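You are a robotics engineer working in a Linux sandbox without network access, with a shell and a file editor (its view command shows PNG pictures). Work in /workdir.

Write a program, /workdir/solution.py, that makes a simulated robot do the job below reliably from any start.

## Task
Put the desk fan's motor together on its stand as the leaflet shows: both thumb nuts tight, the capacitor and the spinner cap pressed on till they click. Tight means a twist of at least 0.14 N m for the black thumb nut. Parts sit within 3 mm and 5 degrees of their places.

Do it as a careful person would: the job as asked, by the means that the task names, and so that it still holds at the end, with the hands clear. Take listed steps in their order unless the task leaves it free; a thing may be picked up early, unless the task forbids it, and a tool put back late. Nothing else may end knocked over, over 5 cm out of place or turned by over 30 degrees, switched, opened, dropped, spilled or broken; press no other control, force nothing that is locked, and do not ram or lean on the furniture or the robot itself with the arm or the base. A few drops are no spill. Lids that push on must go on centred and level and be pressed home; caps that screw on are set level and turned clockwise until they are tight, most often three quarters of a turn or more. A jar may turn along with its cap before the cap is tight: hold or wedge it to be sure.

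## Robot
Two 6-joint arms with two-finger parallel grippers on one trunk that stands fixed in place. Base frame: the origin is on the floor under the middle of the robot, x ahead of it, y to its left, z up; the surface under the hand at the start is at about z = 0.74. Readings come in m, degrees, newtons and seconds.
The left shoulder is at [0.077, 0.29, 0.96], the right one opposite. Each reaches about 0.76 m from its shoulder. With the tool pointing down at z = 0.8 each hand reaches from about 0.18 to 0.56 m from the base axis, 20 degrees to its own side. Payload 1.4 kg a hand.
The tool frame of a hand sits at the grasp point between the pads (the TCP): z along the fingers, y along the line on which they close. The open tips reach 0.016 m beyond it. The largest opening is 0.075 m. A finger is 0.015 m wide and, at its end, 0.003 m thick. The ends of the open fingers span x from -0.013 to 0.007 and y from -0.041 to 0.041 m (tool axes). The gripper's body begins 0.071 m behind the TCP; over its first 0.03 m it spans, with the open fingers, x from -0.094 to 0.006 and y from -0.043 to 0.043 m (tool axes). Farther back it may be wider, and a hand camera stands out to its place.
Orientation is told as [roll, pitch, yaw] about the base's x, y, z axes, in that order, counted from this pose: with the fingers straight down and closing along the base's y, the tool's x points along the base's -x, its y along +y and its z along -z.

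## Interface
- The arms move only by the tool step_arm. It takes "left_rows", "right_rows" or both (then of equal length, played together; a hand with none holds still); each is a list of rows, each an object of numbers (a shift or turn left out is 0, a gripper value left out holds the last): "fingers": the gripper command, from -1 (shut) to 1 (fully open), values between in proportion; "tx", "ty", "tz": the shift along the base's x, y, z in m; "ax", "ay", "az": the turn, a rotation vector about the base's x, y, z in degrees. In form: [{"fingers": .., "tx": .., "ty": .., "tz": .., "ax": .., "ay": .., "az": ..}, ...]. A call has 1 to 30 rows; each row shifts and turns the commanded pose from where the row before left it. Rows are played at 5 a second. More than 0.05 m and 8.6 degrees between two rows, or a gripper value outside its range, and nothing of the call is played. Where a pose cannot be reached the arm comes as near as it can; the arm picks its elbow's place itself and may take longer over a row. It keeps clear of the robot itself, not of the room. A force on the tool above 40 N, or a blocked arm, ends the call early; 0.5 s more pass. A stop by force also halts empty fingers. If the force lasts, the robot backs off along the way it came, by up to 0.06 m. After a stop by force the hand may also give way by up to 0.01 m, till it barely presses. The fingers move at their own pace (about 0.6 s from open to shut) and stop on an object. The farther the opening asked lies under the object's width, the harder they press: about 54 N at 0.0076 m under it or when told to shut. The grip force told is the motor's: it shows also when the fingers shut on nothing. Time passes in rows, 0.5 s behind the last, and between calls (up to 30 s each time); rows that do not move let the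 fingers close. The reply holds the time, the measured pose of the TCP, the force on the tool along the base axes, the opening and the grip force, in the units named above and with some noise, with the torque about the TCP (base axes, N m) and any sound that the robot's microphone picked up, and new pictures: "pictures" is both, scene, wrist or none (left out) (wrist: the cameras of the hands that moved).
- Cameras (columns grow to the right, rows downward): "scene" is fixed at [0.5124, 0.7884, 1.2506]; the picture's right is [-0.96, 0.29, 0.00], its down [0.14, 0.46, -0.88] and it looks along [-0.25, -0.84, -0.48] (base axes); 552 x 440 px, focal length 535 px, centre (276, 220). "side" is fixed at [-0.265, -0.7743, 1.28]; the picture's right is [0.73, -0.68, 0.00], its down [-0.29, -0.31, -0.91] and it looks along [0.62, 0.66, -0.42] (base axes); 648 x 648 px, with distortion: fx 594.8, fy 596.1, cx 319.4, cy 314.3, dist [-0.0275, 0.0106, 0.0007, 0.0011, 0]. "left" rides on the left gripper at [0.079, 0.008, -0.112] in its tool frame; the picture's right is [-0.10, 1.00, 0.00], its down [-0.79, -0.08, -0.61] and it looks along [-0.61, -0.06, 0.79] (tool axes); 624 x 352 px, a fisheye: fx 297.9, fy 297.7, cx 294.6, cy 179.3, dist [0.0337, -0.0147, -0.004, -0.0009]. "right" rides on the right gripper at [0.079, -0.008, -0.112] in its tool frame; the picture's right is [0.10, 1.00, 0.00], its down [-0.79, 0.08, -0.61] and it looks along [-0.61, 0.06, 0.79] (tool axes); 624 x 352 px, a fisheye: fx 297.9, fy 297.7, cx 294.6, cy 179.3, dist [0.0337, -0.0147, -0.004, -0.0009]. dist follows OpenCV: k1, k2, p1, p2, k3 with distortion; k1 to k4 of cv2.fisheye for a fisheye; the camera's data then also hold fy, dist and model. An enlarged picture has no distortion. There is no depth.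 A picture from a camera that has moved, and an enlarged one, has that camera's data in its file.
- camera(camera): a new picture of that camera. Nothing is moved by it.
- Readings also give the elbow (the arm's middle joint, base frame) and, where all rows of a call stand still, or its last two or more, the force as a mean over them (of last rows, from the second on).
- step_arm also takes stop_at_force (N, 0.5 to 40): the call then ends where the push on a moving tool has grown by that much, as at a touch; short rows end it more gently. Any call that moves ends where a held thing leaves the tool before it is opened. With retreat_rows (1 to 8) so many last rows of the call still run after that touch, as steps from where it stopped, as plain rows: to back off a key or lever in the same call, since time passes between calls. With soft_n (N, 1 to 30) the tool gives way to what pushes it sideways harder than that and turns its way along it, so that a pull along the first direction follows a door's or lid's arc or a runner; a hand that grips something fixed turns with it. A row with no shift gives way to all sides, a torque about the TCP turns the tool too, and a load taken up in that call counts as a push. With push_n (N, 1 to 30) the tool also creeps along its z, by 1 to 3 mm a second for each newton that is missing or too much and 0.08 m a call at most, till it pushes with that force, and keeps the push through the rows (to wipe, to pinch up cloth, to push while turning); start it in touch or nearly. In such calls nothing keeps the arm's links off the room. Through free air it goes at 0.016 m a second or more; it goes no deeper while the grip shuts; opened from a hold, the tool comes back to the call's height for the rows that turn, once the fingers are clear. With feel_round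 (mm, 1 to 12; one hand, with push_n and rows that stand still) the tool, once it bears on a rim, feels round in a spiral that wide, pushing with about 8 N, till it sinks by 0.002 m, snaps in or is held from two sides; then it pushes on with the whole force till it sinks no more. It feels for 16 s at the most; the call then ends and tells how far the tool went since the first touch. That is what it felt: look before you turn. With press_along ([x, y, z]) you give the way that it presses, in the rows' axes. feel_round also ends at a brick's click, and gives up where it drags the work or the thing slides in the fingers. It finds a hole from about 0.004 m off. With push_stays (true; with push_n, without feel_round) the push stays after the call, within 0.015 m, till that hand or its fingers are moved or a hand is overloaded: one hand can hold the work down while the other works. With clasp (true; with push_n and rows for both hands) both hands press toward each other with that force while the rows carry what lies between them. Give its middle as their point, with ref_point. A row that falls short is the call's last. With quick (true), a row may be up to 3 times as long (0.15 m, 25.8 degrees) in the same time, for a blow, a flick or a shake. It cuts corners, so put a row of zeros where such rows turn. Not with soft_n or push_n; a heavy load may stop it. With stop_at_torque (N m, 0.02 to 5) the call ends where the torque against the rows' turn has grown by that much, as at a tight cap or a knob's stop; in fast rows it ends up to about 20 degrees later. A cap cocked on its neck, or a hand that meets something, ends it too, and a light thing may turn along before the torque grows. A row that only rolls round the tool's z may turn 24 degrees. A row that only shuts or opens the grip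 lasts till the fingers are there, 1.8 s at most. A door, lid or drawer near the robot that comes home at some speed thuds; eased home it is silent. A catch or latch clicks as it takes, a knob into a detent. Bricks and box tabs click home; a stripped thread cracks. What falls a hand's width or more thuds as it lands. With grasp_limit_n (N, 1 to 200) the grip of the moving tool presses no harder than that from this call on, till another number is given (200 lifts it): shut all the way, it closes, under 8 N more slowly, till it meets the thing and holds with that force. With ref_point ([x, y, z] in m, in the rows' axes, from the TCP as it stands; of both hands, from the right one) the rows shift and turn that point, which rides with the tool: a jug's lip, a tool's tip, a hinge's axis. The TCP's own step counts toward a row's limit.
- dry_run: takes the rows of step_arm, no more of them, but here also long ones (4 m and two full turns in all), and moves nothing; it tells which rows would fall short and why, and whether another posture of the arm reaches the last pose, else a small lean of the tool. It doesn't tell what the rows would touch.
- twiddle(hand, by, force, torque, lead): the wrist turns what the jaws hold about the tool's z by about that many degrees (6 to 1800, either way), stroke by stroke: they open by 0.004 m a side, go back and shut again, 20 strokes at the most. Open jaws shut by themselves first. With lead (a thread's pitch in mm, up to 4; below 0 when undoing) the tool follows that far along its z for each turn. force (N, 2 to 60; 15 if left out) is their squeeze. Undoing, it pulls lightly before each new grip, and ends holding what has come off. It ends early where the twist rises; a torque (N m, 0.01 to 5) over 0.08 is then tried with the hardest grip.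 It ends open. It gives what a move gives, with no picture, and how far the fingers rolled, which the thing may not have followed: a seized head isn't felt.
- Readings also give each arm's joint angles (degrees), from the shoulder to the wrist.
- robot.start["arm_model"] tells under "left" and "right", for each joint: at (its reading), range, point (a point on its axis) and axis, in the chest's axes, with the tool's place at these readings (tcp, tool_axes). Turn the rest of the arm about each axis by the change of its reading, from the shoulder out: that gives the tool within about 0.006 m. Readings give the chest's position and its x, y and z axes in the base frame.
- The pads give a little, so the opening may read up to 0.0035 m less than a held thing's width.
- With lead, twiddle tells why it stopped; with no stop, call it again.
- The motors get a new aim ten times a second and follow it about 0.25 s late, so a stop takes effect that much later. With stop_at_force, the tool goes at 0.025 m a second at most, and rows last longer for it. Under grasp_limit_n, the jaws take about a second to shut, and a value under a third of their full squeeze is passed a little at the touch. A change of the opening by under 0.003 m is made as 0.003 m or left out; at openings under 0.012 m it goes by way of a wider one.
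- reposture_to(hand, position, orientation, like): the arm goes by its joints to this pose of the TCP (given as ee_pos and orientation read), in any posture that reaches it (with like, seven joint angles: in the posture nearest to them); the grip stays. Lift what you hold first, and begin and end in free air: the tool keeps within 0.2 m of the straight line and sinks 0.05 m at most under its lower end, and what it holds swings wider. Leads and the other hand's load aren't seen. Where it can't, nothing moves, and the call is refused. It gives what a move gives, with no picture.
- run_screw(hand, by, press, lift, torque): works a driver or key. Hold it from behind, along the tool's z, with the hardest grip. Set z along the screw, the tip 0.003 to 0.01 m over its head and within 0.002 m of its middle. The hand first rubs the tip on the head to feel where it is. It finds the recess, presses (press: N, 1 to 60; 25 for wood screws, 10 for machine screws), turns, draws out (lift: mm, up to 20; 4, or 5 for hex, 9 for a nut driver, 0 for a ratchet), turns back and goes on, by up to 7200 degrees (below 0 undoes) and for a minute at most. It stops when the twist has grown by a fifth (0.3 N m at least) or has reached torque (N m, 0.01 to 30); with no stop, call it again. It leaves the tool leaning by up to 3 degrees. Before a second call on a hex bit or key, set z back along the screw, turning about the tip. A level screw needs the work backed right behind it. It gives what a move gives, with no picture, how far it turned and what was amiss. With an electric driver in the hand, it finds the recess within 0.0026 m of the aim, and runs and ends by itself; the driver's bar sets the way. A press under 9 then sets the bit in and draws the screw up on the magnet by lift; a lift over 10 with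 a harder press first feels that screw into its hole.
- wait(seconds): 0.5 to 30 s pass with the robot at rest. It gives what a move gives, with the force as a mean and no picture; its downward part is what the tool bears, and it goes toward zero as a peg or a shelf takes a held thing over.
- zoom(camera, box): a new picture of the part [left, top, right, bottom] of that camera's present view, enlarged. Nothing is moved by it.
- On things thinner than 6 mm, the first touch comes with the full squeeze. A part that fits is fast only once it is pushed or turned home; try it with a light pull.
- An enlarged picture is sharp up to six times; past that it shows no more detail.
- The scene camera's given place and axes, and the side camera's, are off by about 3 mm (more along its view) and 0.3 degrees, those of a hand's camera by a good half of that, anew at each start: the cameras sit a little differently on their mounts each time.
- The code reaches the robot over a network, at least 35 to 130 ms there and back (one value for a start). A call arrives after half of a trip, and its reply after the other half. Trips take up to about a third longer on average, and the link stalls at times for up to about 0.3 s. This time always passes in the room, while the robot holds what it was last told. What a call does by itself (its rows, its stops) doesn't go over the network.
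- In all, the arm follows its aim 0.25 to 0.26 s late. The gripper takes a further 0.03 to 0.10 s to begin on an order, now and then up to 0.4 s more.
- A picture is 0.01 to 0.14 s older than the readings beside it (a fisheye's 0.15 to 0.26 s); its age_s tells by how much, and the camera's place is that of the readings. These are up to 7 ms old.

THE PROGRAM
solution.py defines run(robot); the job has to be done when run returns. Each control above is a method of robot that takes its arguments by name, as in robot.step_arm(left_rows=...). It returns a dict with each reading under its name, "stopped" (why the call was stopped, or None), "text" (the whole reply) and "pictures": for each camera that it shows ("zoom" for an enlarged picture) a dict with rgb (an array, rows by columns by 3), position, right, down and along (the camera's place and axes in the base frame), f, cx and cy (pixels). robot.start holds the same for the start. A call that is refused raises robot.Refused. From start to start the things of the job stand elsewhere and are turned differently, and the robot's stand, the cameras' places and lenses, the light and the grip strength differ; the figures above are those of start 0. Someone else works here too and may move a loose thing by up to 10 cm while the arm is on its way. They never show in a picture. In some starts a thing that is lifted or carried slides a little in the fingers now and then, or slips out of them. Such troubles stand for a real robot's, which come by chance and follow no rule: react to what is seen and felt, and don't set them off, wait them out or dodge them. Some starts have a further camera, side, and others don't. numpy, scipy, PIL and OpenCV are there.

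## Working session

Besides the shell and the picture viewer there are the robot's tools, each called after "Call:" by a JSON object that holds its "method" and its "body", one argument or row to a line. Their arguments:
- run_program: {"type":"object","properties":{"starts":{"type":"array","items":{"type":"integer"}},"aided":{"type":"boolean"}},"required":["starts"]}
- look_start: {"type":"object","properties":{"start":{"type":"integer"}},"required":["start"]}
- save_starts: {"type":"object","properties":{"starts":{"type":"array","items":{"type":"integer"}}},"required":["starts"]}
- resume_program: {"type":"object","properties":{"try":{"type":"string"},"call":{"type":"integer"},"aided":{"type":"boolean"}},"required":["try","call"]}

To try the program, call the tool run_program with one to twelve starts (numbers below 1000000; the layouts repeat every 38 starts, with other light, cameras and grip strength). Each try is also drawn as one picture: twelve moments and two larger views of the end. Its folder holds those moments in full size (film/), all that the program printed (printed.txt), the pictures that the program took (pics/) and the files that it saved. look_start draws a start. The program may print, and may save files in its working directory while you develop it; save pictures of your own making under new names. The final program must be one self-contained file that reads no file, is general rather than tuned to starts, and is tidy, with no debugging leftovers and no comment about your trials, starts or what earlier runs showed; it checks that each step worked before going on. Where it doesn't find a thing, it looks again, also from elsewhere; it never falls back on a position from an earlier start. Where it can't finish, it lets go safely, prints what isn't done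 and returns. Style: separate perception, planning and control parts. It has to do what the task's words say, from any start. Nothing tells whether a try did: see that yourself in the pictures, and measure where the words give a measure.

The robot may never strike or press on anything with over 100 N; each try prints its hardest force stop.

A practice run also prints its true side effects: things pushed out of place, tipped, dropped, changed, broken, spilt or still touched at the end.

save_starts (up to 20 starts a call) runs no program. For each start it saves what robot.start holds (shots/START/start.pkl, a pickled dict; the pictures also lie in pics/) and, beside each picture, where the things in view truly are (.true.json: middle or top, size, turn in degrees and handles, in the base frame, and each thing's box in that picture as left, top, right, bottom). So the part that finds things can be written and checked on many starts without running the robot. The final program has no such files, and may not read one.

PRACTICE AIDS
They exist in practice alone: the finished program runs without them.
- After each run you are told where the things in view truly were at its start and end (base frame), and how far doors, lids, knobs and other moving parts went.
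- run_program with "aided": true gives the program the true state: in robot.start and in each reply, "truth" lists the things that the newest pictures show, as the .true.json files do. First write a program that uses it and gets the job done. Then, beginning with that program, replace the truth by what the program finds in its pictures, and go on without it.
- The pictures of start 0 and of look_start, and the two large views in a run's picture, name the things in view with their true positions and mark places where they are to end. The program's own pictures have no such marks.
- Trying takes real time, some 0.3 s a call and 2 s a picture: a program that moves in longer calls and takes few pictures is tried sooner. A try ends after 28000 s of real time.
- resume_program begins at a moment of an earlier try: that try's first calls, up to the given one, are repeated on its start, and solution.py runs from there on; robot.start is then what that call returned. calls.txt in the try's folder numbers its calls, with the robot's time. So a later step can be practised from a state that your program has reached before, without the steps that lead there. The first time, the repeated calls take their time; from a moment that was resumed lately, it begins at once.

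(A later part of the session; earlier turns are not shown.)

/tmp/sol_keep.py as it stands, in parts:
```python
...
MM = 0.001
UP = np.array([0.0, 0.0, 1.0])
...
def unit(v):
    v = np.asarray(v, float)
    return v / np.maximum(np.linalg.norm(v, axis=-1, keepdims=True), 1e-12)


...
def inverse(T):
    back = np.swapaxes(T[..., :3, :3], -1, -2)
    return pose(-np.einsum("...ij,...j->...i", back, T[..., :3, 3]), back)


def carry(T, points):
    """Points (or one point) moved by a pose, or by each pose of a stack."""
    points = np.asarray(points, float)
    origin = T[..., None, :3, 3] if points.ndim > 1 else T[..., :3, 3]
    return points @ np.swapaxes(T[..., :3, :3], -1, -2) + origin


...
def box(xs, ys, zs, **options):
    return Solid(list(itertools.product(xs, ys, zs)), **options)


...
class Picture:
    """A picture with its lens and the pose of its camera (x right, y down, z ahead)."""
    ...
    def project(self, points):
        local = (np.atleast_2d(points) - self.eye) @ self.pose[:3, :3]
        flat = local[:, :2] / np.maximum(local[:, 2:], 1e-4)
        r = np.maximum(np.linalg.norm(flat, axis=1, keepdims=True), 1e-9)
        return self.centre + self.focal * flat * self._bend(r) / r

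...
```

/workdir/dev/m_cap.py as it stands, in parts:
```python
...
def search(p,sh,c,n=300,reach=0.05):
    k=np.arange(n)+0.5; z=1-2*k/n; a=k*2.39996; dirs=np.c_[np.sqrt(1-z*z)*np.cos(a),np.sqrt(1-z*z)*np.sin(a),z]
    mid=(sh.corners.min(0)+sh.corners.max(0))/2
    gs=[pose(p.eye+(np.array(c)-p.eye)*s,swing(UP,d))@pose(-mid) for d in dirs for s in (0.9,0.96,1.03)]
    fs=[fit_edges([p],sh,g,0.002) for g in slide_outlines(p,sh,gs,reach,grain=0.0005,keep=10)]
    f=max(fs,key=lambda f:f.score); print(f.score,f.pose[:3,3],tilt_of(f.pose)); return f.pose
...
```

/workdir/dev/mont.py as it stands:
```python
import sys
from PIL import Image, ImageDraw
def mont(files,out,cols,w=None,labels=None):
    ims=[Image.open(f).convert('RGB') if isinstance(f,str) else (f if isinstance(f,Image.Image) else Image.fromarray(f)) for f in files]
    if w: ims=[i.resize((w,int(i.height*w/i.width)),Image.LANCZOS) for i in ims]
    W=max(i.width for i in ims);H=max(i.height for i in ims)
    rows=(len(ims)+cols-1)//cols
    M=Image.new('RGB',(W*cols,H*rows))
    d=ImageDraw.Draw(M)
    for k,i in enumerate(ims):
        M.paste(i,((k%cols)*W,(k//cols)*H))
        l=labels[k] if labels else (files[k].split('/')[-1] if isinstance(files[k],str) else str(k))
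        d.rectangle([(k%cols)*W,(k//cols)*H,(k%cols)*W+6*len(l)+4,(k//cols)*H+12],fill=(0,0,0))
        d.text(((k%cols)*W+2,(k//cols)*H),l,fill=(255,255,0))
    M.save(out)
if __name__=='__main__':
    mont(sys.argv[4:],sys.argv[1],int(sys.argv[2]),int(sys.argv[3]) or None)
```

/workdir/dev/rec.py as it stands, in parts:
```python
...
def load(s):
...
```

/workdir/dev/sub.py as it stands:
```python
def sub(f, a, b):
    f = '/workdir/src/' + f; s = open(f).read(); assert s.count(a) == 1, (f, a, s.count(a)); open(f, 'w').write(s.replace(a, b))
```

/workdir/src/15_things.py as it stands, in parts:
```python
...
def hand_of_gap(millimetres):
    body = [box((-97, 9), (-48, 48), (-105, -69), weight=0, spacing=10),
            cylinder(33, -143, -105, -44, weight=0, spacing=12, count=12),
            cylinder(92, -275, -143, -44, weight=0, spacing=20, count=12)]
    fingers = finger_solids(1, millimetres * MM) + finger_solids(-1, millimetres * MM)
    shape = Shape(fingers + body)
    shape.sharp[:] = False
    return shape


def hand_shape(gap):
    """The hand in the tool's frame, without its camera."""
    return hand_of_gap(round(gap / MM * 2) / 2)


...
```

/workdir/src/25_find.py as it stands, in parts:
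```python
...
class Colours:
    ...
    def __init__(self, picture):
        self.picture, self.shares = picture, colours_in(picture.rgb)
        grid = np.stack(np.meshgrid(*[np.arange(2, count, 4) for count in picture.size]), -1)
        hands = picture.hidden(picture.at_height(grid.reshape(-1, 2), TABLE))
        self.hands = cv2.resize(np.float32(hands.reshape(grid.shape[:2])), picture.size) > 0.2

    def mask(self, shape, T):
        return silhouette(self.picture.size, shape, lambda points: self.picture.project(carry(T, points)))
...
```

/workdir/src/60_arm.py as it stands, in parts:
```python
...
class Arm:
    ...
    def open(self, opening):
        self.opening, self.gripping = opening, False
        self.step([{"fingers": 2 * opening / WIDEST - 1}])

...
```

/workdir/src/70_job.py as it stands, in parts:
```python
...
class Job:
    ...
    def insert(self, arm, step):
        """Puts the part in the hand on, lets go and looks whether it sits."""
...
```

```bash
cd /workdir && cat dev/lib.py dev/t_plan2.py dev/t_hid.py dev/ov.py; grep -E "MOUNT 7|corners|RECOVER|next_move|<release|OFFSET cap" runs/037_start8/dev.txt | sed -n 1,60p | cut -c1-190 | tail -40
```

```text
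import glob,json,os,sys,pickle
import numpy as np, cv2
from PIL import Image
np.set_printoptions(precision=4,suppress=True,linewidth=200)
for f in sorted(glob.glob('/workdir/src/*.py')): exec(compile(open(f).read(),f,'exec'),globals())
sys.path.insert(0,'/workdir/dev')
from mont import mont
def loadpic(f):
    f=f.replace('.png','')
    d=json.load(open(f+'.json')); d['rgb']=np.array(Image.open(f+'.png').convert('RGB')); p=Picture(d); p.name=f; return p
def draw(pic,items,k=1,crop=None):
    im=cv2.resize(pic.rgb,None,fx=k,fy=k,interpolation=cv2.INTER_CUBIC); allp=[]
    for shape,T,*oth in items:
        o=Outline(pic,shape,T,oth[0] if oth else (),most=5000)
        if len(o.index)==0: continue
        s=o.support(); allp.append(o.pixels)
        for u,q in zip(o.pixels,s):
            cv2.circle(im,tuple(int(x) for x in ((u+0.5)*k-0.5)*16),10,(0,255,0) if q>0.4 else (255,0,255),-1,cv2.LINE_AA,4)
    if crop and allp:
        a=np.vstack(allp)*k; c=(a.min(0)+a.max(0))/2; w=int((a.max(0)-a.min(0)).max()/2+crop)
        im=cv2.getRectSubPix(im,(2*w,2*w),tuple(float(x) for x in c.round()+0.5))
    return im
from t_plan import *
def one(s):
    w=setup(s); P=Planner(w); out='%2d '%s; t0=time.time(); c0=float(P.site_cost(w.stand.pose)); g=P.sites()
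    if g:
        r=[P.transfer(h,w.stand,g) for h in w.hands]; r=[x for x in r if x]
        if r:
            c,a,b=min(r,key=lambda x:x[0]); tw=twist_between(w.stand.pose,b.place); out+='drag %.0fmm %.0fd l%.0f '%(np.linalg.norm(tw[:3])*1000,np.degrees(tw[5]),steepness(a.pose)); w.stand.local=b.place
        else: out+='NODRAG '
    out+='site %.0f>%.1f|'%(c0,P.site_cost(w.stand.pose))
    for th,step in zip(w.parts,STEPS):
        if not th.found: out+=' %s?'%th.kind.name[:3]; continue
        out+=' '+th.kind.name.split()[-1][:4]+':'; t0=time.time(); hands=P.hands_for(th.centre)
        for k in range(4):
            r=None
            for tag,how in zip('SUTLA',["seat", "on its foot", "seat at a slant", "on its side","as it is"]):
                for h in hands:
                    g=P.seat(th,step.seat,LEANS[how],step.short) if how in LEANS else P.set_down(h,th,how); r=g and P.transfer(h,th,g,(0,12,-12,24,-24) if tag=='A' else (0,))
                    if r: break
                if r: break
            if not r: out+='FAIL'; break
            out+='%s%s%.0f'%(tag,'' if h is hands[0] else '*',r[0])
            if tag=='A': out+='[%.0f,%.0f]'%(steepness(r[1].pose),heading(r[1].pose[:3,0]))
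            if tag in 'ST': break
            T=r[2].place; T=turned_about(T,carry(T,th.kind.middle),swing(T[:3,2],UP)) if tag=='U' else T; th.local=T
        if time.time()-t0>8: out+='(%.0fs)'%(time.time()-t0)
        w.place(th,w.stand,w.stand.pose@step.seat,doubt_of(.001,1))
        if th.kind is NUT:
            c,first,deg=min((P.stroke(h,th,step.seat,.028) for h in w.hands),key=lambda x:x[0]); out+='a%.0f/%.0f'%(deg,steepness(first)) if np.isfinite(c) else 'aFAIL'
    return out
if __name__=='__main__':
    from multiprocessing import Pool
    for o in Pool(2).imap(one,[int(x) for x in sys.argv[1:]] or range(38)): print(o,flush=True)
exec(open('/workdir/dev/lib.py').read())
ims=[]
for s in (23,28):
    start=pickle.load(open('/workdir/shots/%d/start.pkl'%s,'rb'))
    w=World(start); e=Eyes(None,w)
    for h in w.hands:
        p=e.adopt(h,start['pictures'][h.side]); f=e.calibrate(p); e.aligned(p); p.blockers=h.bodies()[:1]
        m=Colours(p).hands; im=np.uint8(255*(p.rgb/255)**0.6).copy()
        cs,_=cv2.findContours(np.uint8(m),cv2.RETR_LIST,cv2.CHAIN_APPROX_NONE); cv2.drawContours(im,cs,-1,(255,0,255),1)
        ims.append(Image.fromarray(im))
mont(ims,'/workdir/v/a.png',2,None,['']*4)
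import sys,glob
sys.path.insert(0,'/workdir/dev')
from mont import mont
run=glob.glob('/workdir/runs/'+sys.argv[1])[0]; fs=[]
for a in sys.argv[2:]:
    if '/' in a: run=glob.glob('/workdir/runs/'+a.strip('/'))[0]; continue
    lo,_,hi=a.partition('-'); fs+=[f for f in sorted(glob.glob(run+'/ov/*.jpg')) if int(lo)<=int(f.split('/')[-1][:4])<=int(hi or lo)]
from PIL import Image
ims=[]
for f in fs:
    i=Image.open(f); i.thumbnail((400,400)); ims.append(i)
mont(ims,'/workdir/v/a.png',min(4,len(ims)),None,['']*len(ims)); print(len(ims))
[200 411] >next_move thumb nut T[25.5 25.5 71. ] 0.005 (seat on its foot seat at a slant on its side as it is)
[200 411] <next_move (left Reach(steep 35 w 20 open 32 at [314.16 274.85 758.96]) on its foot) cpu 0.7
[209 429] <release Reach(steep 48 w 20 open 26 at [398.12 216.41 766.68]) cpu 0.1
[219 445] >next_move thumb nut T[25.5 25.5 71. ] 0.005 (seat seat at a slant on its foot on its side as it is)
[219 445] <next_move (left Reach(steep 0 w 20 open 32 at [406.62 213.5  767.95]) seat) cpu 0.3
[227 458] <release Reach(steep 0 w 20 open 26 at [280.89 -72.26 836.49]) cpu 0.1
[417 732] >next_move thumb nut T[-25.5 -25.5  71. ] 0.005 (seat on its foot seat at a slant on its side as it is)
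[417 732] <next_move (left Reach(steep 0 w 20 open 32 at [335.86 144.63 767.95]) seat) cpu 0.4
[425 748] <release Reach(steep 1 w 20 open 26 at [342.9  -36.06 835.2 ]) cpu 0.1
[617 1031] MOUNT 7 capacitor
[620 1035] >next_move capacitor T[60.2  0.  14. ] 0 (seat on its foot seat at a slant on its side as it is)
[620 1035] <next_move (left Reach(steep 0 w 36 open 48 at [285.61 175.1  767.81]) on its side) cpu 1.5
[629 1050] <release Reach(steep 3 w 36 open 42 at [382.84 151.85 768.19]) cpu 0.1
[639 1061] >next_move capacitor T[60.2  0.  14. ] 0 (seat on its foot seat at a slant on its side as it is)
[639 1061] <next_move (left Reach(steep 45 w 36 open 48 at [375.22 144.67 765.17]) on its foot) cpu 0.9
[647 1076] <release Reach(steep 37 w 36 open 42 at [408.38 193.55 773.35]) cpu 0.2
[657 1090] >next_move capacitor T[60.2  0.  14. ] 0 (seat seat at a slant on its foot on its side as it is)
[657 1090] <next_move (left Reach(steep 15 w 14 open 26 at [406.03 199.53 776.42]) seat) cpu 1.1
[664 1107] <release None cpu 0.0
[664 1107] RECOVER Unsure('the capacitor cannot go on as it is held') insert < mount < persist
[665 1109] <release Reach(steep 12 w 14 open 20 at [405.69 200.9  776.04]) cpu 0.1
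[672 1118] MOUNT 7 capacitor
[675 1121] >next_move capacitor T[60.2  0.  14. ] 0 (seat on its foot seat at a slant on its side as it is)
[675 1121] <next_move (left Reach(steep 15 w 14 open 26 at [402.05 202.04 776.42]) seat) cpu 1.0
[682 1136] <release None cpu 0.0
[682 1136] RECOVER Unsure('the capacitor cannot go on as it is held') insert < mount < persist
[683 1138] <release Reach(steep 12 w 14 open 20 at [404.6  201.15 775.75]) cpu 0.1
[690 1146] MOUNT 7 capacitor
[693 1148] >next_move capacitor T[60.2  0.  14. ] 0 (seat on its foot seat at a slant on its side as it is)
[693 1148] <next_move (left Reach(steep 15 w 14 open 26 at [403.9  201.85 776.38]) seat) cpu 1.1
[700 1163] <release None cpu 0.0
[700 1163] RECOVER Unsure('the capacitor cannot go on as it is held') insert < mount < persist
[701 1165] <release Reach(steep 13 w 14 open 20 at [405.28 200.95 775.63]) cpu 0.1
[708 1174] MOUNT 7 capacitor
[711 1177] >next_move capacitor T[60.2  0.  14. ] 0 (seat on its foot seat at a slant on its side as it is)
[711 1177] <next_move (left Reach(steep 15 w 14 open 26 at [403.19 201.34 776.4 ]) seat) cpu 0.9
[719 1193] <release None cpu 0.0
[719 1193] RECOVER Unsure('the capacitor cannot go on as it is held') insert < mount < persist
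[720 1196] <release Reach(steep 12 w 14 open 20 at [404.16 201.17 776.31]) cpu 0.1
[727 1204] MOUNT 7 capacitor
```

```bash
cd /workdir/dev && cat > /tmp/e1.py <<'EOF'
import sys; sys.path.insert(0,'/workdir/dev')
from sub import sub
sub('25_find.py', """        self.hands = cv2.resize(np.float32(hands.reshape(grid.shape[:2])), picture.size) > 0.2
""", """        hands = cv2.resize(np.float32(hands.reshape(grid.shape[:2])), picture.size)
        self.hands = cv2.dilate(hands, np.ones((7, 7), np.uint8)) > 0.2
""")
sub('15_things.py', "box((-97, 9), (-48, 48), (-105, -69), weight=0, spacing=10)", "box((-97, 9), (-48, 48), (-105, -67), weight=0, spacing=10)")
EOF
python3 /tmp/e1.py && python3 t_hid.py; cd /workdir; python3 - <<'EOF'
import re,glob,collections,numpy as np
sc=collections.defaultdict(list)
for f in glob.glob('/workdir/runs/03[4-7]_start*/dev.txt'):
    for l in open(f):
        m=re.search(r'\] (match|identify) ([a-z ]+?) score ([\d.]+) share ([\d.]+)',l)
        if m and float(m[4])>0.12: sc[m[1],m[2]].append(float(m[3]))
for k,v in sorted(sc.items()): print(k,len(v),np.percentile(v,[2,5,10,25,50,75]).round(2))
EOF
```

```text
('identify', 'bush') 63 [0.49 0.54 0.62 0.8  0.88 0.91]
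('identify', 'capacitor') 50 [0.85 0.88 0.93 0.95 0.96 0.97]
('identify', 'collar') 63 [0.74 0.78 0.81 0.86 0.92 0.95]
('identify', 'fan blade') 48 [0.81 0.81 0.83 0.85 0.89 0.9 ]
('identify', 'large board') 25 [0.53 0.55 0.61 0.62 0.65 0.72]
('identify', 'rotor') 181 [0.27 0.29 0.31 0.33 0.37 0.5 ]
('identify', 'shell') 54 [0.59 0.59 0.6  0.61 0.65 0.69]
('identify', 'small board') 22 [0.63 0.64 0.66 0.71 0.75 0.8 ]
('identify', 'spinner cap') 203 [0.34 0.38 0.39 0.42 0.5  0.58]
('identify', 'stand') 22 [0.59 0.63 0.63 0.65 0.68 0.73]
('identify', 'stator') 59 [0.48 0.78 0.81 0.84 0.87 0.88]
('identify', 'thumb nut') 283 [0.31 0.33 0.35 0.41 0.56 0.72]
('match', 'bush') 106 [0.62 0.69 0.73 0.79 0.87 0.91]
('match', 'capacitor') 117 [0.73 0.77 0.78 0.8  0.91 0.96]
('match', 'collar') 116 [0.64 0.7  0.72 0.78 0.89 0.93]
('match', 'fan blade') 63 [0.74 0.76 0.77 0.79 0.81 0.84]
('match', 'large board') 587 [0.59 0.63 0.68 0.76 0.83 0.88]
('match', 'rotor') 113 [0.59 0.62 0.64 0.69 0.72 0.76]
('match', 'shell') 80 [0.57 0.58 0.58 0.6  0.65 0.71]
('match', 'small board') 621 [0.52 0.58 0.67 0.74 0.81 0.88]
('match', 'spinner cap') 89 [0.4  0.49 0.51 0.63 0.74 0.81]
('match', 'stand') 916 [0.41 0.47 0.51 0.55 0.62 0.73]
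('match', 'stator') 73 [0.74 0.76 0.77 0.81 0.83 0.86]
('match', 'thumb nut') 268 [0.52 0.6  0.67 0.72 0.75 0.79]
```

View /workdir/v/a.png

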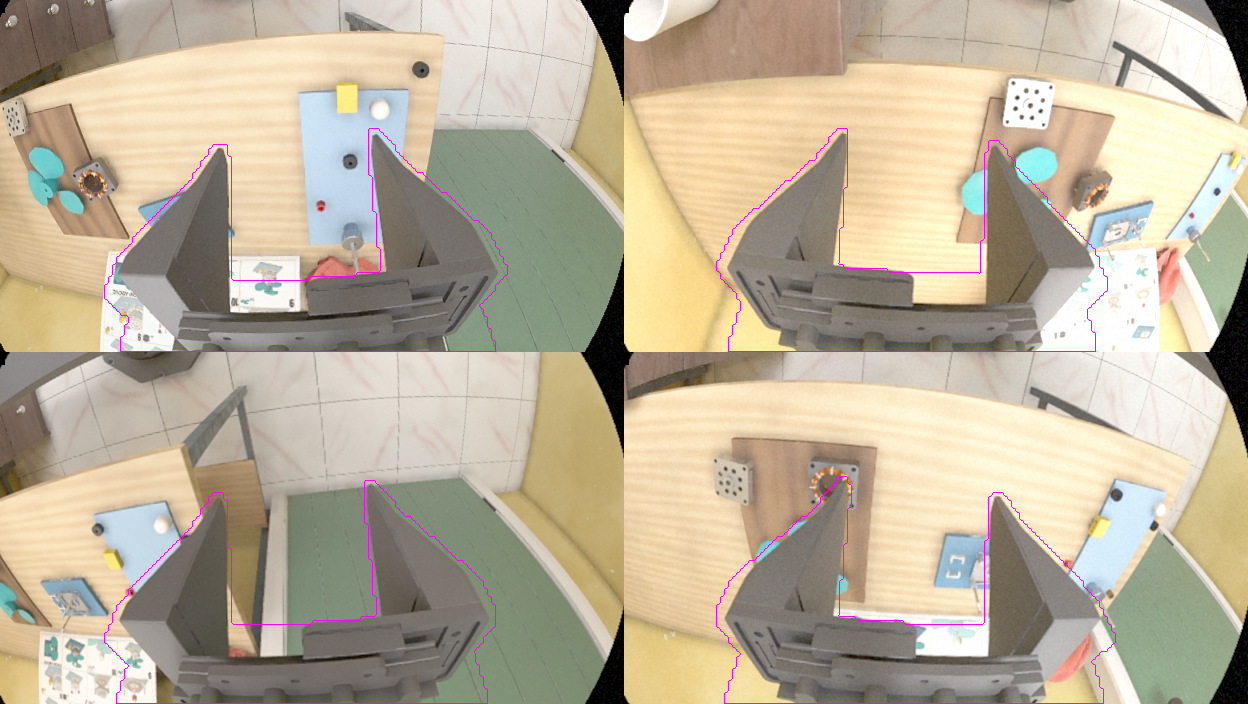

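```bash
cd /workdir/dev && sed -i 's/(-105, -67), weight=0/(-105, -65.5), weight=0/' ../src/15_things.py && cd /workdir && python3 - <<'EOF'
import re,glob,collections,numpy as np,ast
rows=collections.defaultdict(list)
for f in sorted(glob.glob('/workdir/runs/03[4-7]_start*/dev.txt')):
    L=open(f).read().split('\n')
    true=collections.defaultdict(list)
    for l in L:
        m=re.search(r'\] FOUND ([a-z ]+?) \[',l)
        if m and not true[m[1]]:
            true[m[1]]=[np.array(ast.literal_eval(x)) for x in re.findall(r'TRUE (\[[^\]]+\])',l)]
    last={}
    for l in L:
        if 'MOUNT 0' in l: break
        m=re.search(r'\] sightings ([a-z ]+?) (\[.*)',l)
        if m: last[m[1]]=ast.literal_eval(m[2])
        m=re.search(r'\] identify ([a-z ]+?) score ([\d.]+) share ([\d.]+) tilt (\d+) \[([^\]]+)\]',l)
        if m and true[m[1]] and last.get(m[1]):
            p=np.array(m[5].split(),float)
            d=min(np.linalg.norm(p[:2]-t[:2]*1000) for t in true[m[1]])
            s=min(last[m[1]],key=lambda s:np.linalg.norm(np.array(s[1])-p[:2]))
            rows[m[1]].append((d<25,float(s[0]),float(m[2]),float(m[3]),f.split('/')[-2],l.split(']')[0][1:]))
for k in ('thumb nut','spinner cap','rotor','bush','shell'):
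    r=rows[k]; print(k)
    print(' true ',sorted([(b,c) for a,b,c,*_ in r if a],key=lambda x:x[1])[:22])
    print(' false',sorted([(b,c,n,q) for a,b,c,_,n,q in r if not a],key=lambda x:-x[1])[:8])
    print(' false by colour',sorted([(b,c) for a,b,c,_,n,q in r if not a],key=lambda x:-x[0])[:10])
EOF
```

```text
thumb nut
 true  [(0.77, 0.54), (0.77, 0.54), (0.45, 0.55), (0.45, 0.57), (0.77, 0.58), (0.56, 0.58), (0.67, 0.6), (0.35, 0.62), (0.48, 0.63), (0.78, 0.64), (0.79, 0.64), (0.81, 0.65), (0.71, 0.65), (0.78, 0.65), (0.43, 0.66), (0.53, 0.66), (0.28, 0.68), (0.83, 0.68), (0.62, 0.69), (0.83, 0.69), (0.63, 0.7), (0.54, 0.7)]
 false [(0.27, 0.96, '035_start1', '88 222'), (0.28, 0.95, '035_start8', '122 319'), (0.29, 0.94, '035_start0', '364 1005'), (0.29, 0.91, '035_start0', '362 1005'), (0.36, 0.91, '035_start1', '86 222'), (0.32, 0.91, '035_start8', '191 501'), (0.33, 0.89, '035_start0', '370 1031'), (0.35, 0.89, '035_start1', '218 600')]
 false by colour [(0.65, 0.75), (0.62, 0.69), (0.54, 0.44), (0.53, 0.41), (0.53, 0.56), (0.53, 0.51), (0.52, 0.59), (0.52, 0.51), (0.52, 0.65), (0.51, 0.41)]
spinner cap
 true  [(0.61, 0.57), (0.63, 0.58), (0.78, 0.64), (0.79, 0.69), (0.8, 0.69), (0.8, 0.71), (0.79, 0.72), (0.8, 0.79), (0.38, 0.84), (0.78, 0.84), (0.51, 0.87), (0.31, 0.91), (0.62, 0.94)]
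 false [(0.39, 0.69, '035_start18', '102 272'), (0.24, 0.65, '035_start0', '383 1065'), (0.4, 0.65, '035_start20', '502 1505'), (0.32, 0.64, '037_start34', '33 98'), (0.45, 0.62, '035_start20', '71 210'), (0.48, 0.61, '035_start1', '93 253'), (0.37, 0.61, '035_start20', '287 860'), (0.37, 0.61, '035_start23', '209 590')]
 false by colour [(0.53, 0.56), (0.53, 0.56), (0.5, 0.58), (0.5, 0.39), (0.49, 0.54), (0.49, 0.55), (0.49, 0.49), (0.49, 0.46), (0.48, 0.5), (0.48, 0.61)]
rotor
 true  [(0.65, 0.61), (0.6, 0.62), (0.57, 0.62), (0.54, 0.64), (0.61, 0.65), (0.57, 0.65), (0.67, 0.68), (0.44, 0.69), (0.42, 0.69), (0.37, 0.7), (0.72, 0.7), (0.57, 0.71), (0.57, 0.71), (0.61, 0.72), (0.72, 0.72), (0.49, 0.73), (0.62, 0.74), (0.39, 0.75), (0.42, 0.77), (0.37, 0.77), (0.68, 0.77), (0.33, 0.78)]
 false [(0.44, 0.78, '035_start23', '364 1070'), (0.4, 0.74, '035_start23', '106 302'), (0.33, 0.5, '035_start8', '201 541'), (0.35, 0.5, '035_start8', '266 716'), (0.32, 0.45, '035_start8', '267 716'), (0.33, 0.41, '035_start23', '230 664'), (0.43, 0.4, '035_start8', '151 390'), (0.37, 0.39, '035_start0', '220 617')]
 false by colour [(0.62, 0.0), (0.53, 0.0), (0.52, 0.0), (0.51, 0.33), (0.51, 0.33), (0.5, 0.0), (0.49, 0.35), (0.49, 0.34), (0.47, 0.0), (0.47, 0.0)]
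bush
 true  [(0.5, 0.64), (0.46, 0.8), (0.56, 0.83), (0.56, 0.85), (0.52, 0.87), (0.59, 0.87), (0.45, 0.87), (0.48, 0.88), (0.48, 0.88), (0.52, 0.89), (0.51, 0.89), (0.66, 0.89), (0.56, 0.89), (0.59, 0.89), (0.6, 0.9), (0.67, 0.9), (0.52, 0.9), (0.52, 0.91), (0.59, 0.91), (0.51, 0.92), (0.5, 0.92), (0.58, 0.92)]
 false [(0.44, 0.75, '035_start8', '167 425'), (0.33, 0.74, '035_start18', '316 812'), (0.32, 0.62, '035_start8', '168 425'), (0.28, 0.56, '035_start18', '338 893'), (0.28, 0.51, '035_start18', '273 712'), (0.27, 0.49, '035_start8', '169 425'), (0.35, 0.43, '035_start8', '304 813')]
 false by colour [(0.44, 0.75), (0.35, 0.43), (0.33, 0.74), (0.32, 0.62), (0.28, 0.51), (0.28, 0.56), (0.27, 0.49)]
shell
 true  [(0.53, 0.59), (0.53, 0.6), (0.56, 0.6), (0.56, 0.6), (0.59, 0.6), (0.42, 0.61), (0.7, 0.61), (0.47, 0.61), (0.3, 0.61), (0.47, 0.61), (0.59, 0.62), (0.46, 0.62), (0.29, 0.63), (0.36, 0.63), (0.66, 0.64), (0.5, 0.65), (0.63, 0.65), (0.51, 0.65), (0.5, 0.65), (0.7, 0.66), (0.76, 0.66), (0.76, 0.66)]
 false [(0.34, 0.0, '035_start1', '146 399'), (0.34, 0.0, '035_start1', '267 746'), (0.53, 0.0, '035_start20', '353 1052'), (0.43, 0.0, '035_start34', '147 414'), (0.45, 0.0, '035_start34', '287 795'), (0.4, 0.0, '035_start34', '288 795'), (0.38, 0.0, '037_start1', '8 14'), (0.54, 0.0, '037_start37', '8 15')]
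 false by colour [(0.54, 0.0), (0.53, 0.0), (0.45, 0.0), (0.43, 0.0), (0.4, 0.0), (0.38, 0.0), (0.35, 0.0), (0.34, 0.0), (0.34, 0.0)]
```

```bash
cd /workdir && cat runs/037_start*/dev.txt | grep RECOVER | sed -E 's/^\[[0-9 ]+\] //' | cut -c1-120 | sort | uniq -c | sort -rn | head -30; grep -E "match spinner" runs/037_start1/dev.txt | cut -c1-150
```

```text
     19 RECOVER Setback('the thumb nut is out of reach') screw < mount < persist
      6 RECOVER Unsure('the capacitor cannot go on as it is held') insert < mount < persist
      4 RECOVER Unsure('the capacitor does not go on') insert < mount < persist
      4 RECOVER Unsure('the bush cannot go on as it is held') insert < mount < persist
      3 RECOVER Unsure('it has shifted in the fingers') watch_load < fetch < mount < persist
      3 RECOVER Blocked('something is in the way') settle < enter < run < insert < mount < persist
      2 RECOVER Blocked('the arm was stopped') _send < play < glide < rise < fetch < mount < persist
      2 RECOVER Blocked('something is in the way') settle < take < fetch < mount < persist
      2 RECOVER Blocked('out of reach') postures < stir < sink < enter < run < insert < mount < persist
      1 RECOVER Unsure('the spinner cap cannot go on as it is held') insert < mount < persist
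      1 RECOVER Unsure('the shell cannot go on as it is held') insert < mount < persist
      1 RECOVER Unsure('the fan blade does not go on') insert < mount < persist
      1 RECOVER Unsure('the collar cannot go on as it is held') insert < mount < persist
      1 RECOVER Setback('there is no way to grip the collar') fetch < mount < persist
      1 RECOVER Blocked('the arm was stopped') _send < play < glide < put_down < recover < persist
      1 RECOVER Blocked('no clear way') travel < take < fetch < mount < persist
[637 1112] match spinner cap score 0.83 share 1.00 inn [ 0.72 -0.17 -0.17  0.46 -0.13  0.78] sd [ 1.49  1.53  1.88  5.51  3.37 18.76] chi 0 t 0.7
[640 1122] match spinner cap score 0.72 share 1.00 inn [ 0.38 -0.47  0.06  2.82 -2.35 11.71] sd [ 0.87  0.86  1.02  5.02  2.76 18.28] chi 2 t 1.1
[648 1132] match spinner cap score 0.55 share 0.91 inn [ 1.36 -2.07  0.39 -1.05 -0.28 -1.96] sd [0.92 0.99 1.07 2.42 2.22 1.55] chi 4 t 1.2
[657 1147] match spinner cap score 0.83 share 1.00 inn [-2.3   0.4  -0.38  1.32  0.76  3.67] sd [3.2  2.98 2.3  5.39 5.39 5.4 ] chi 1 t 0.9
[660 1156] match spinner cap score 0.70 share 1.00 inn [ 0.95 -0.28  0.55  0.44 -0.47  1.97] sd [0.92 0.65 1.13 1.61 0.49 5.15] chi 2 t 1.0
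[668 1165] match spinner cap score 0.49 share 0.87 inn [ 0.86 -0.09 -0.52  1.89  0.42  1.87] sd [1.19 0.61 1.08 1.59 2.88 1.53] chi 1 t 1.2
[669 1165] match spinner cap score 0.49 share 0.88 inn [ 0.98 -0.04 -0.49  1.21  0.32 -0.42] sd [ 4.31  0.95  4.15  2.61 12.17  1.56] chi 1 t 1.2
[679 1182] match spinner cap score 0.83 share 1.00 inn [-0.19 -0.59 -0.73 -2.2   0.68 -9.11] sd [2.85 2.82 2.29 5.39 5.39 5.4 ] chi 0 t 0.7
[682 1190] match spinner cap score 0.74 share 1.00 inn [ 1.13  0.37  0.26  0.24 -0.61  1.46] sd [0.85 0.67 1.12 1.63 0.49 5.14] chi 3 t 1.2
[688 1198] match spinner cap score 0.49 share 0.91 inn [ 1.22  0.09 -0.11 -1.96  0.82 -1.46] sd [1.19 0.62 1.08 1.59 2.88 1.53] chi 2 t 1.0
[689 1198] match spinner cap score 0.37 share 0.91 inn [-1.07  1.03  1.54 -3.14 -2.5   3.48] sd [ 4.27  0.97  4.14  2.67 12.16  1.56] chi 5 t 1.0
[702 1222] match spinner cap score 0.87 share 1.00 inn [ 0.94  0.06  0.56 -0.22 -0.14 -5.66] sd [ 1.4   1.32  1.56  2.04  2.04 19.63] chi 1 t 0.9
[705 1232] match spinner cap score 0.74 share 1.00 inn [  1.72   0.53  -1.25  -0.11   0.02 -17.4 ] sd [ 0.91  0.65  0.72  0.24  0.28 18.76] chi 8 t 1.
[710 1239] match spinner cap score 0.63 share 0.91 inn [ 0.42  0.   -0.07  0.45  0.13  1.85] sd [1.08 0.76 1.11 1.92 2.68 1.53] chi 0 t 1.3
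[719 1252] match spinner cap score 0.87 share 1.00 inn [ 1.47 -0.68  0.03 -0.16  0.08 -5.58] sd [2.88 2.77 2.28 5.39 5.39 5.4 ] chi 0 t 0.8
[722 1260] match spinner cap score 0.72 share 0.98 inn [ 1.18 -0.23 -0.94 -0.24 -0.06 -1.12] sd [0.85 0.62 0.67 0.24 0.26 5.36] chi 3 t 0.8
[728 1268] match spinner cap score 0.65 share 0.92 inn [-0.11  0.31 -0.09  0.06 -0.38  0.3 ] sd [1.17 0.6  1.12 1.56 2.9  1.53] chi 0 t 0.9
[737 1280] match spinner cap score 0.87 share 1.00 inn [ 1.28 -0.67 -0.42  0.17  0.9   3.93] sd [2.81 2.73 2.28 5.39 5.39 5.4 ] chi 0 t 0.9
[740 1289] match spinner cap score 0.72 share 0.98 inn [ 1.42 -0.15 -0.86 -0.15 -0.12 -7.5 ] sd [0.86 0.62 0.65 0.24 0.26 5.37] chi 3 t 1.1
[746 1297] match spinner cap score 0.63 share 0.90 inn [ 0.66 -0.02 -0.27  0.42 -0.15  4.79] sd [1.17 0.6  1.12 1.56 2.9  1.53] chi 1 t 1.1
[755 1310] match spinner cap score 0.87 share 1.00 inn [ 1.43 -0.1  -0.85 -0.43  1.19  3.86] sd [2.77 2.7  2.28 5.39 5.39 5.39] chi 0 t 1.0
[758 1320] match spinner cap score 0.75 share 0.98 inn [ 0.45 -0.28 -0.69 -0.06 -0.03 -3.07] sd [0.83 0.62 0.65 0.24 0.26 5.37] chi 1 t 1.1
[763 1327] match spinner cap score 0.65 share 0.84 inn [ 0.23  0.17  0.17 -0.63 -0.1   0.51] sd [1.18 0.59 1.11 1.53 2.91 1.53] chi 0 t 1.3
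[772 1343] match spinner cap score 0.51 share 1.00 inn [ 1.26 -2.39 -2.72 -0.83 -4.6   1.57] sd [2.79 2.47 2.51 5.39 5.39 5.39] chi 2 t 0.7
[775 1354] match spinner cap score 0.54 share 1.00 inn [-0.02 -1.77 -1.08 -0.13 -0.51  0.03] sd [0.74 0.63 1.26 1.18 5.27 0.45] chi 8 t 0.9
[780 1360] match spinner cap score 0.41 share 0.81 inn [-0.14  1.28 -0.04 -0.69 -0.21 -0.35] sd [0.62 1.1  1.18 2.88 1.6  1.53] chi 1 t 1.2
[781 1360] match spinner cap score 0.36 share 0.83 inn [-0.27  1.76 -0.65  1.33  0.32  0.1 ] sd [ 1.    4.08  4.49 12.12  2.85  1.56] chi 0 t 1.2
[791 1378] match spinner cap score 0.80 share 1.00 inn [ 1.2   1.07 -3.28  0.08  0.14  6.84] sd [2.7  2.67 2.28 5.39 5.39 5.39] chi 2 t 0.8
[794 1386] match spinner cap score 0.74 share 1.00 inn [ 0.49 -0.59  0.42 -0.06 -0.29  1.89] sd [0.85 0.64 0.47 0.24 0.25 5.38] chi 2 t 1.0
[801 1395] match spinner cap score 0.62 share 0.85 inn [ 0.41  0.04 -1.58  0.89  0.16 -3.38] sd [1.22 0.71 1.   1.75 2.79 1.53] chi 2 t 1.1
[803 1400] match spinner cap score 0.63 share 0.86 inn [-0.35  0.5   1.39 -0.31 -0.1   1.08] sd [0.52 0.57 0.82 1.16 1.12 1.56] chi 2 t 1.4
[815 1413] match spinner cap score 0.77 share 1.00 inn [-0.02 -0.28 -0.29 -0.1   0.07 -1.07] sd [0.79 0.79 1.52 1.5  1.5  1.5 ] chi 0 t 1.1
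```

```bash
cd /workdir && python3 dev/ov.py 037_start1 637-815; grep -E "next_move spinner|<next_move|<release|FOUND spinner|identify spinner" runs/037_start1/dev.txt | awk -F'[][ ]' '$2>630' | cut -c1-170 | head -70
```

```text
51
[637 1112] identify spinner cap score 0.83 share 1.00 tilt 163 [263.82 425.97 750.34] t 3.6
[638 1112] >next_move spinner cap T[  0.   0. 117.] 0.004 (seat on its foot seat at a slant on its side as it is)
[638 1112] <next_move (left Reach(steep 39 w 24 open 36 at [261.51 430.31 762.71]) on its side) cpu 1.3
[648 1132] <release None cpu 0.0
[648 1132] <release None cpu 0.0
[648 1132] <release None cpu 0.0
[648 1132] <release None cpu 0.0
[648 1132] <release None cpu 0.0
[648 1132] <release None cpu 0.0
[648 1132] <release Reach(steep 40 w 24 open 30 at [414.91 306.2  769.86]) cpu 0.1
[657 1147] identify spinner cap score 0.83 share 1.00 tilt 163 [415.17 304.42 758.13] t 3.1
[658 1147] >next_move spinner cap T[  0.   0. 117.] 0.004 (seat on its foot seat at a slant on its side as it is)
[658 1147] <next_move (left Reach(steep 38 w 24 open 36 at [411.63 303.61 770.34]) on its side) cpu 1.4
[670 1169] <release None cpu 0.0
[670 1169] <release None cpu 0.0
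[670 1169] <release None cpu 0.0
[670 1169] <release None cpu 0.0
[670 1169] <release None cpu 0.0
[670 1169] <release None cpu 0.0
[670 1169] <release Reach(steep 39 w 24 open 30 at [406.1  220.37 764.01]) cpu 0.1
[679 1182] identify spinner cap score 0.83 share 1.00 tilt 163 [404.7  219.96 750.03] t 3.4
[680 1182] >next_move spinner cap T[  0.   0. 117.] 0.004 (seat on its foot seat at a slant on its side as it is)
[680 1182] <next_move (left Reach(steep 38 w 24 open 36 at [400.26 220.98 762.47]) on its side) cpu 1.0
[690 1202] <release None cpu 0.0
[690 1202] <release None cpu 0.0
[690 1202] <release None cpu 0.0
[690 1202] <release None cpu 0.0
[690 1202] <release None cpu 0.0
[690 1202] <release None cpu 0.0
[690 1202] <release Reach(steep 39 w 24 open 30 at [406.97 220.38 764.71]) cpu 0.1
[699 1214] identify spinner cap score 0.80 share 1.00 tilt 180 [402.12 219.96 749.11] t 3.9
[699 1214] FOUND spinner cap [402.12 219.96 749.11] tilt 180 ['TRUE [0.401, 0.223, 0.751] yaw 108.0 tilt 180 z [0.74, 0.761]']
[702 1222] identify spinner cap score 0.87 share 1.00 tilt 180 [402.41 220.14 749.65] t 3.9
[703 1222] >next_move spinner cap T[  0.   0. 117.] 0.004 (seat on its foot seat at a slant on its side as it is)
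[703 1222] <next_move (left Reach(steep 55 w 24 open 36 at [394.04 223.34 761.43]) on its side) cpu 1.3
[710 1239] <release None cpu 0.0
[710 1239] <release None cpu 0.0
[710 1239] <release None cpu 0.0
[710 1239] <release None cpu 0.0
[710 1239] <release None cpu 0.0
[710 1239] <release None cpu 0.0
[710 1239] <release Reach(steep 55 w 24 open 30 at [413.79 304.62 769.83]) cpu 0.1
[719 1252] identify spinner cap score 0.86 share 1.00 tilt 180 [424.05 303.24 757.84] t 3.4
[720 1252] >next_move spinner cap T[  0.   0. 117.] 0.004 (seat on its foot seat at a slant on its side as it is)
[720 1252] <next_move (left Reach(steep 55 w 24 open 36 at [415.14 304.66 769.57]) on its side) cpu 1.0
[728 1268] <release None cpu 0.0
[728 1268] <release None cpu 0.0
[728 1268] <release None cpu 0.0
[728 1268] <release None cpu 0.0
[728 1268] <release None cpu 0.0
[728 1268] <release None cpu 0.0
[728 1268] <release Reach(steep 55 w 24 open 30 at [413.44 304.62 768.5 ]) cpu 0.1
[737 1280] identify spinner cap score 0.86 share 1.00 tilt 180 [424.16 303.37 758.4 ] t 3.5
[738 1280] >next_move spinner cap T[  0.   0. 117.] 0.004 (seat on its foot seat at a slant on its side as it is)
[738 1280] <next_move (left Reach(steep 55 w 24 open 36 at [415.3  304.53 769.61]) on its side) cpu 1.0
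[746 1297] <release None cpu 0.0
[746 1297] <release None cpu 0.0
[746 1297] <release None cpu 0.0
[746 1297] <release None cpu 0.0
[746 1297] <release None cpu 0.0
[746 1297] <release None cpu 0.0
[746 1297] <release Reach(steep 56 w 24 open 30 at [413.51 304.74 770.29]) cpu 0.1
[755 1310] identify spinner cap score 0.87 share 1.00 tilt 180 [425.37 303.73 758.31] t 4.0
[756 1310] >next_move spinner cap T[  0.   0. 117.] 0.004 (seat on its foot seat at a slant on its side as it is)
[756 1310] <next_move (left Reach(steep 55 w 24 open 36 at [416.63 303.79 769.62]) on its side) cpu 1.3
[763 1327] <release None cpu 0.0
[763 1327] <release Reach(steep 40 w 24 open 30 at [405.63 372.59 769.61]) cpu 0.1
[772 1343] identify spinner cap score 0.50 share 1.00 tilt 88 [413.18 362.34 760.76] t 3.8
[773 1343] >next_move spinner cap T[  0.   0. 117.] 0.004 (seat on its foot seat at a slant on its side as it is)
[773 1343] <next_move (left Reach(steep 33 w 24 open 36 at [413.84 360.42 768.73]) on its foot) cpu 0.5
```

View /workdir/v/a.png

```text
read_image /workdir/v/a.png failed: ret.returncode=1, ret.stderr=b'convert: the picture is 1600x5200 pixels; each side may be at most 4096\n'
```

```bash
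cd /workdir && python3 dev/ov.py 037_start1 668-669 688-689 772-781
```

```text
9
```

View /workdir/v/a.png

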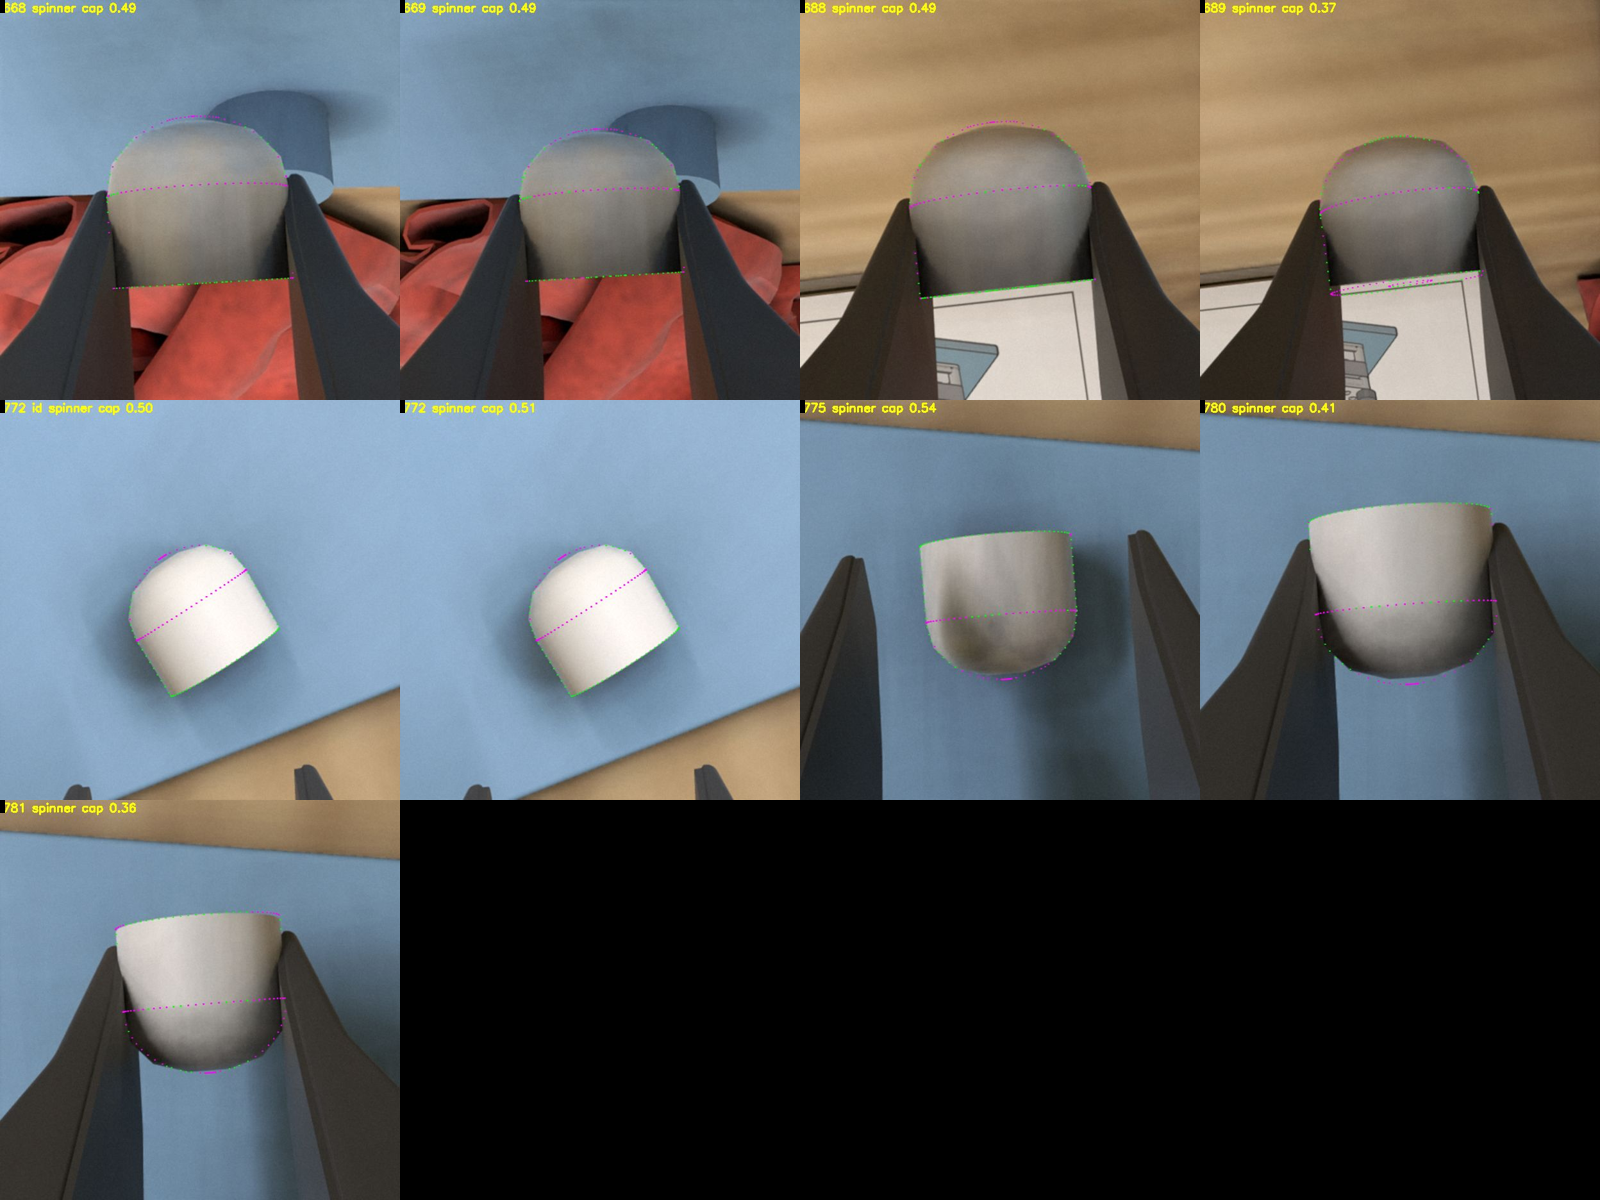

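```bash
cd /workdir && ls runs/037_start1/cases | tail -14; cat > dev/t_cap.py <<'EOF'
exec(open('/workdir/dev/lib.py').read())
def case(f):
    d=pickle.load(open(f,'rb')); p=Picture.__new__(Picture); p.rgb=cv2.imdecode(d['jpg'],1); p.pose,p.focal,p.centre,p.fisheye,p.dist=d['pose'],d['focal'],d['centre'],d['fisheye'],d['dist']; p.size=np.array(p.rgb.shape[1::-1]); p._gradients={}
    p.blockers=[(hand_shape(g),T) for g,T,_ in d['hands']]; return p,d
if __name__=='__main__':
    ims=[]
    for n in ('0772','0775','0668'):
        p,d=case(sorted(glob.glob('/workdir/runs/037_start1/cases/%s*'%n))[0]); T=d['fit']; e=carry(inverse(T),p.eye); print(e)
        a=unit(np.cross(e,UP)); g=np.stack(np.meshgrid(np.arange(-15,15,0.05),np.arange(25,-3,-0.05)),-1)
        px=p.project(carry(T,(g[...,:1]*a+g[...,1:]*UP).reshape(-1,3)*MM)).reshape(g.shape).astype(np.float32)
        im=cv2.remap(p.rgb,px,None,cv2.INTER_CUBIC); im=np.uint8(255*(im/255)**0.7)
        for k in range(-14,15,2): cv2.line(im,(300+k*20,0),(300+k*20,560),(255,0,0) if k%10==0 else (0,0,0),1)
        for k in range(0,25,2): cv2.line(im,(0,500-k*20),(600,500-k*20),(255,0,0) if k%10==0 else (0,0,0),1)
        ims.append(Image.fromarray(im))
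    mont(ims,'/workdir/v/a.png',3,None,['']*3)
EOF
cd dev && python3 t_cap.py
```

```text
0728_0137.pkl
0740_0140.pkl
0746_0141.pkl
0756_0144.pkl
0758_0145.pkl
0763_0146.pkl
0772_0148.pkl
0775_0149.pkl
0780_0150.pkl
0781_0151.pkl
0784_0152.pkl
0794_0156.pkl
0801_0157.pkl
0803_0158.pkl
[-0.2027  0.0085  0.0165]
[-0.1785  0.0122  0.0177]
[0.1207 0.0865 0.0001]
```

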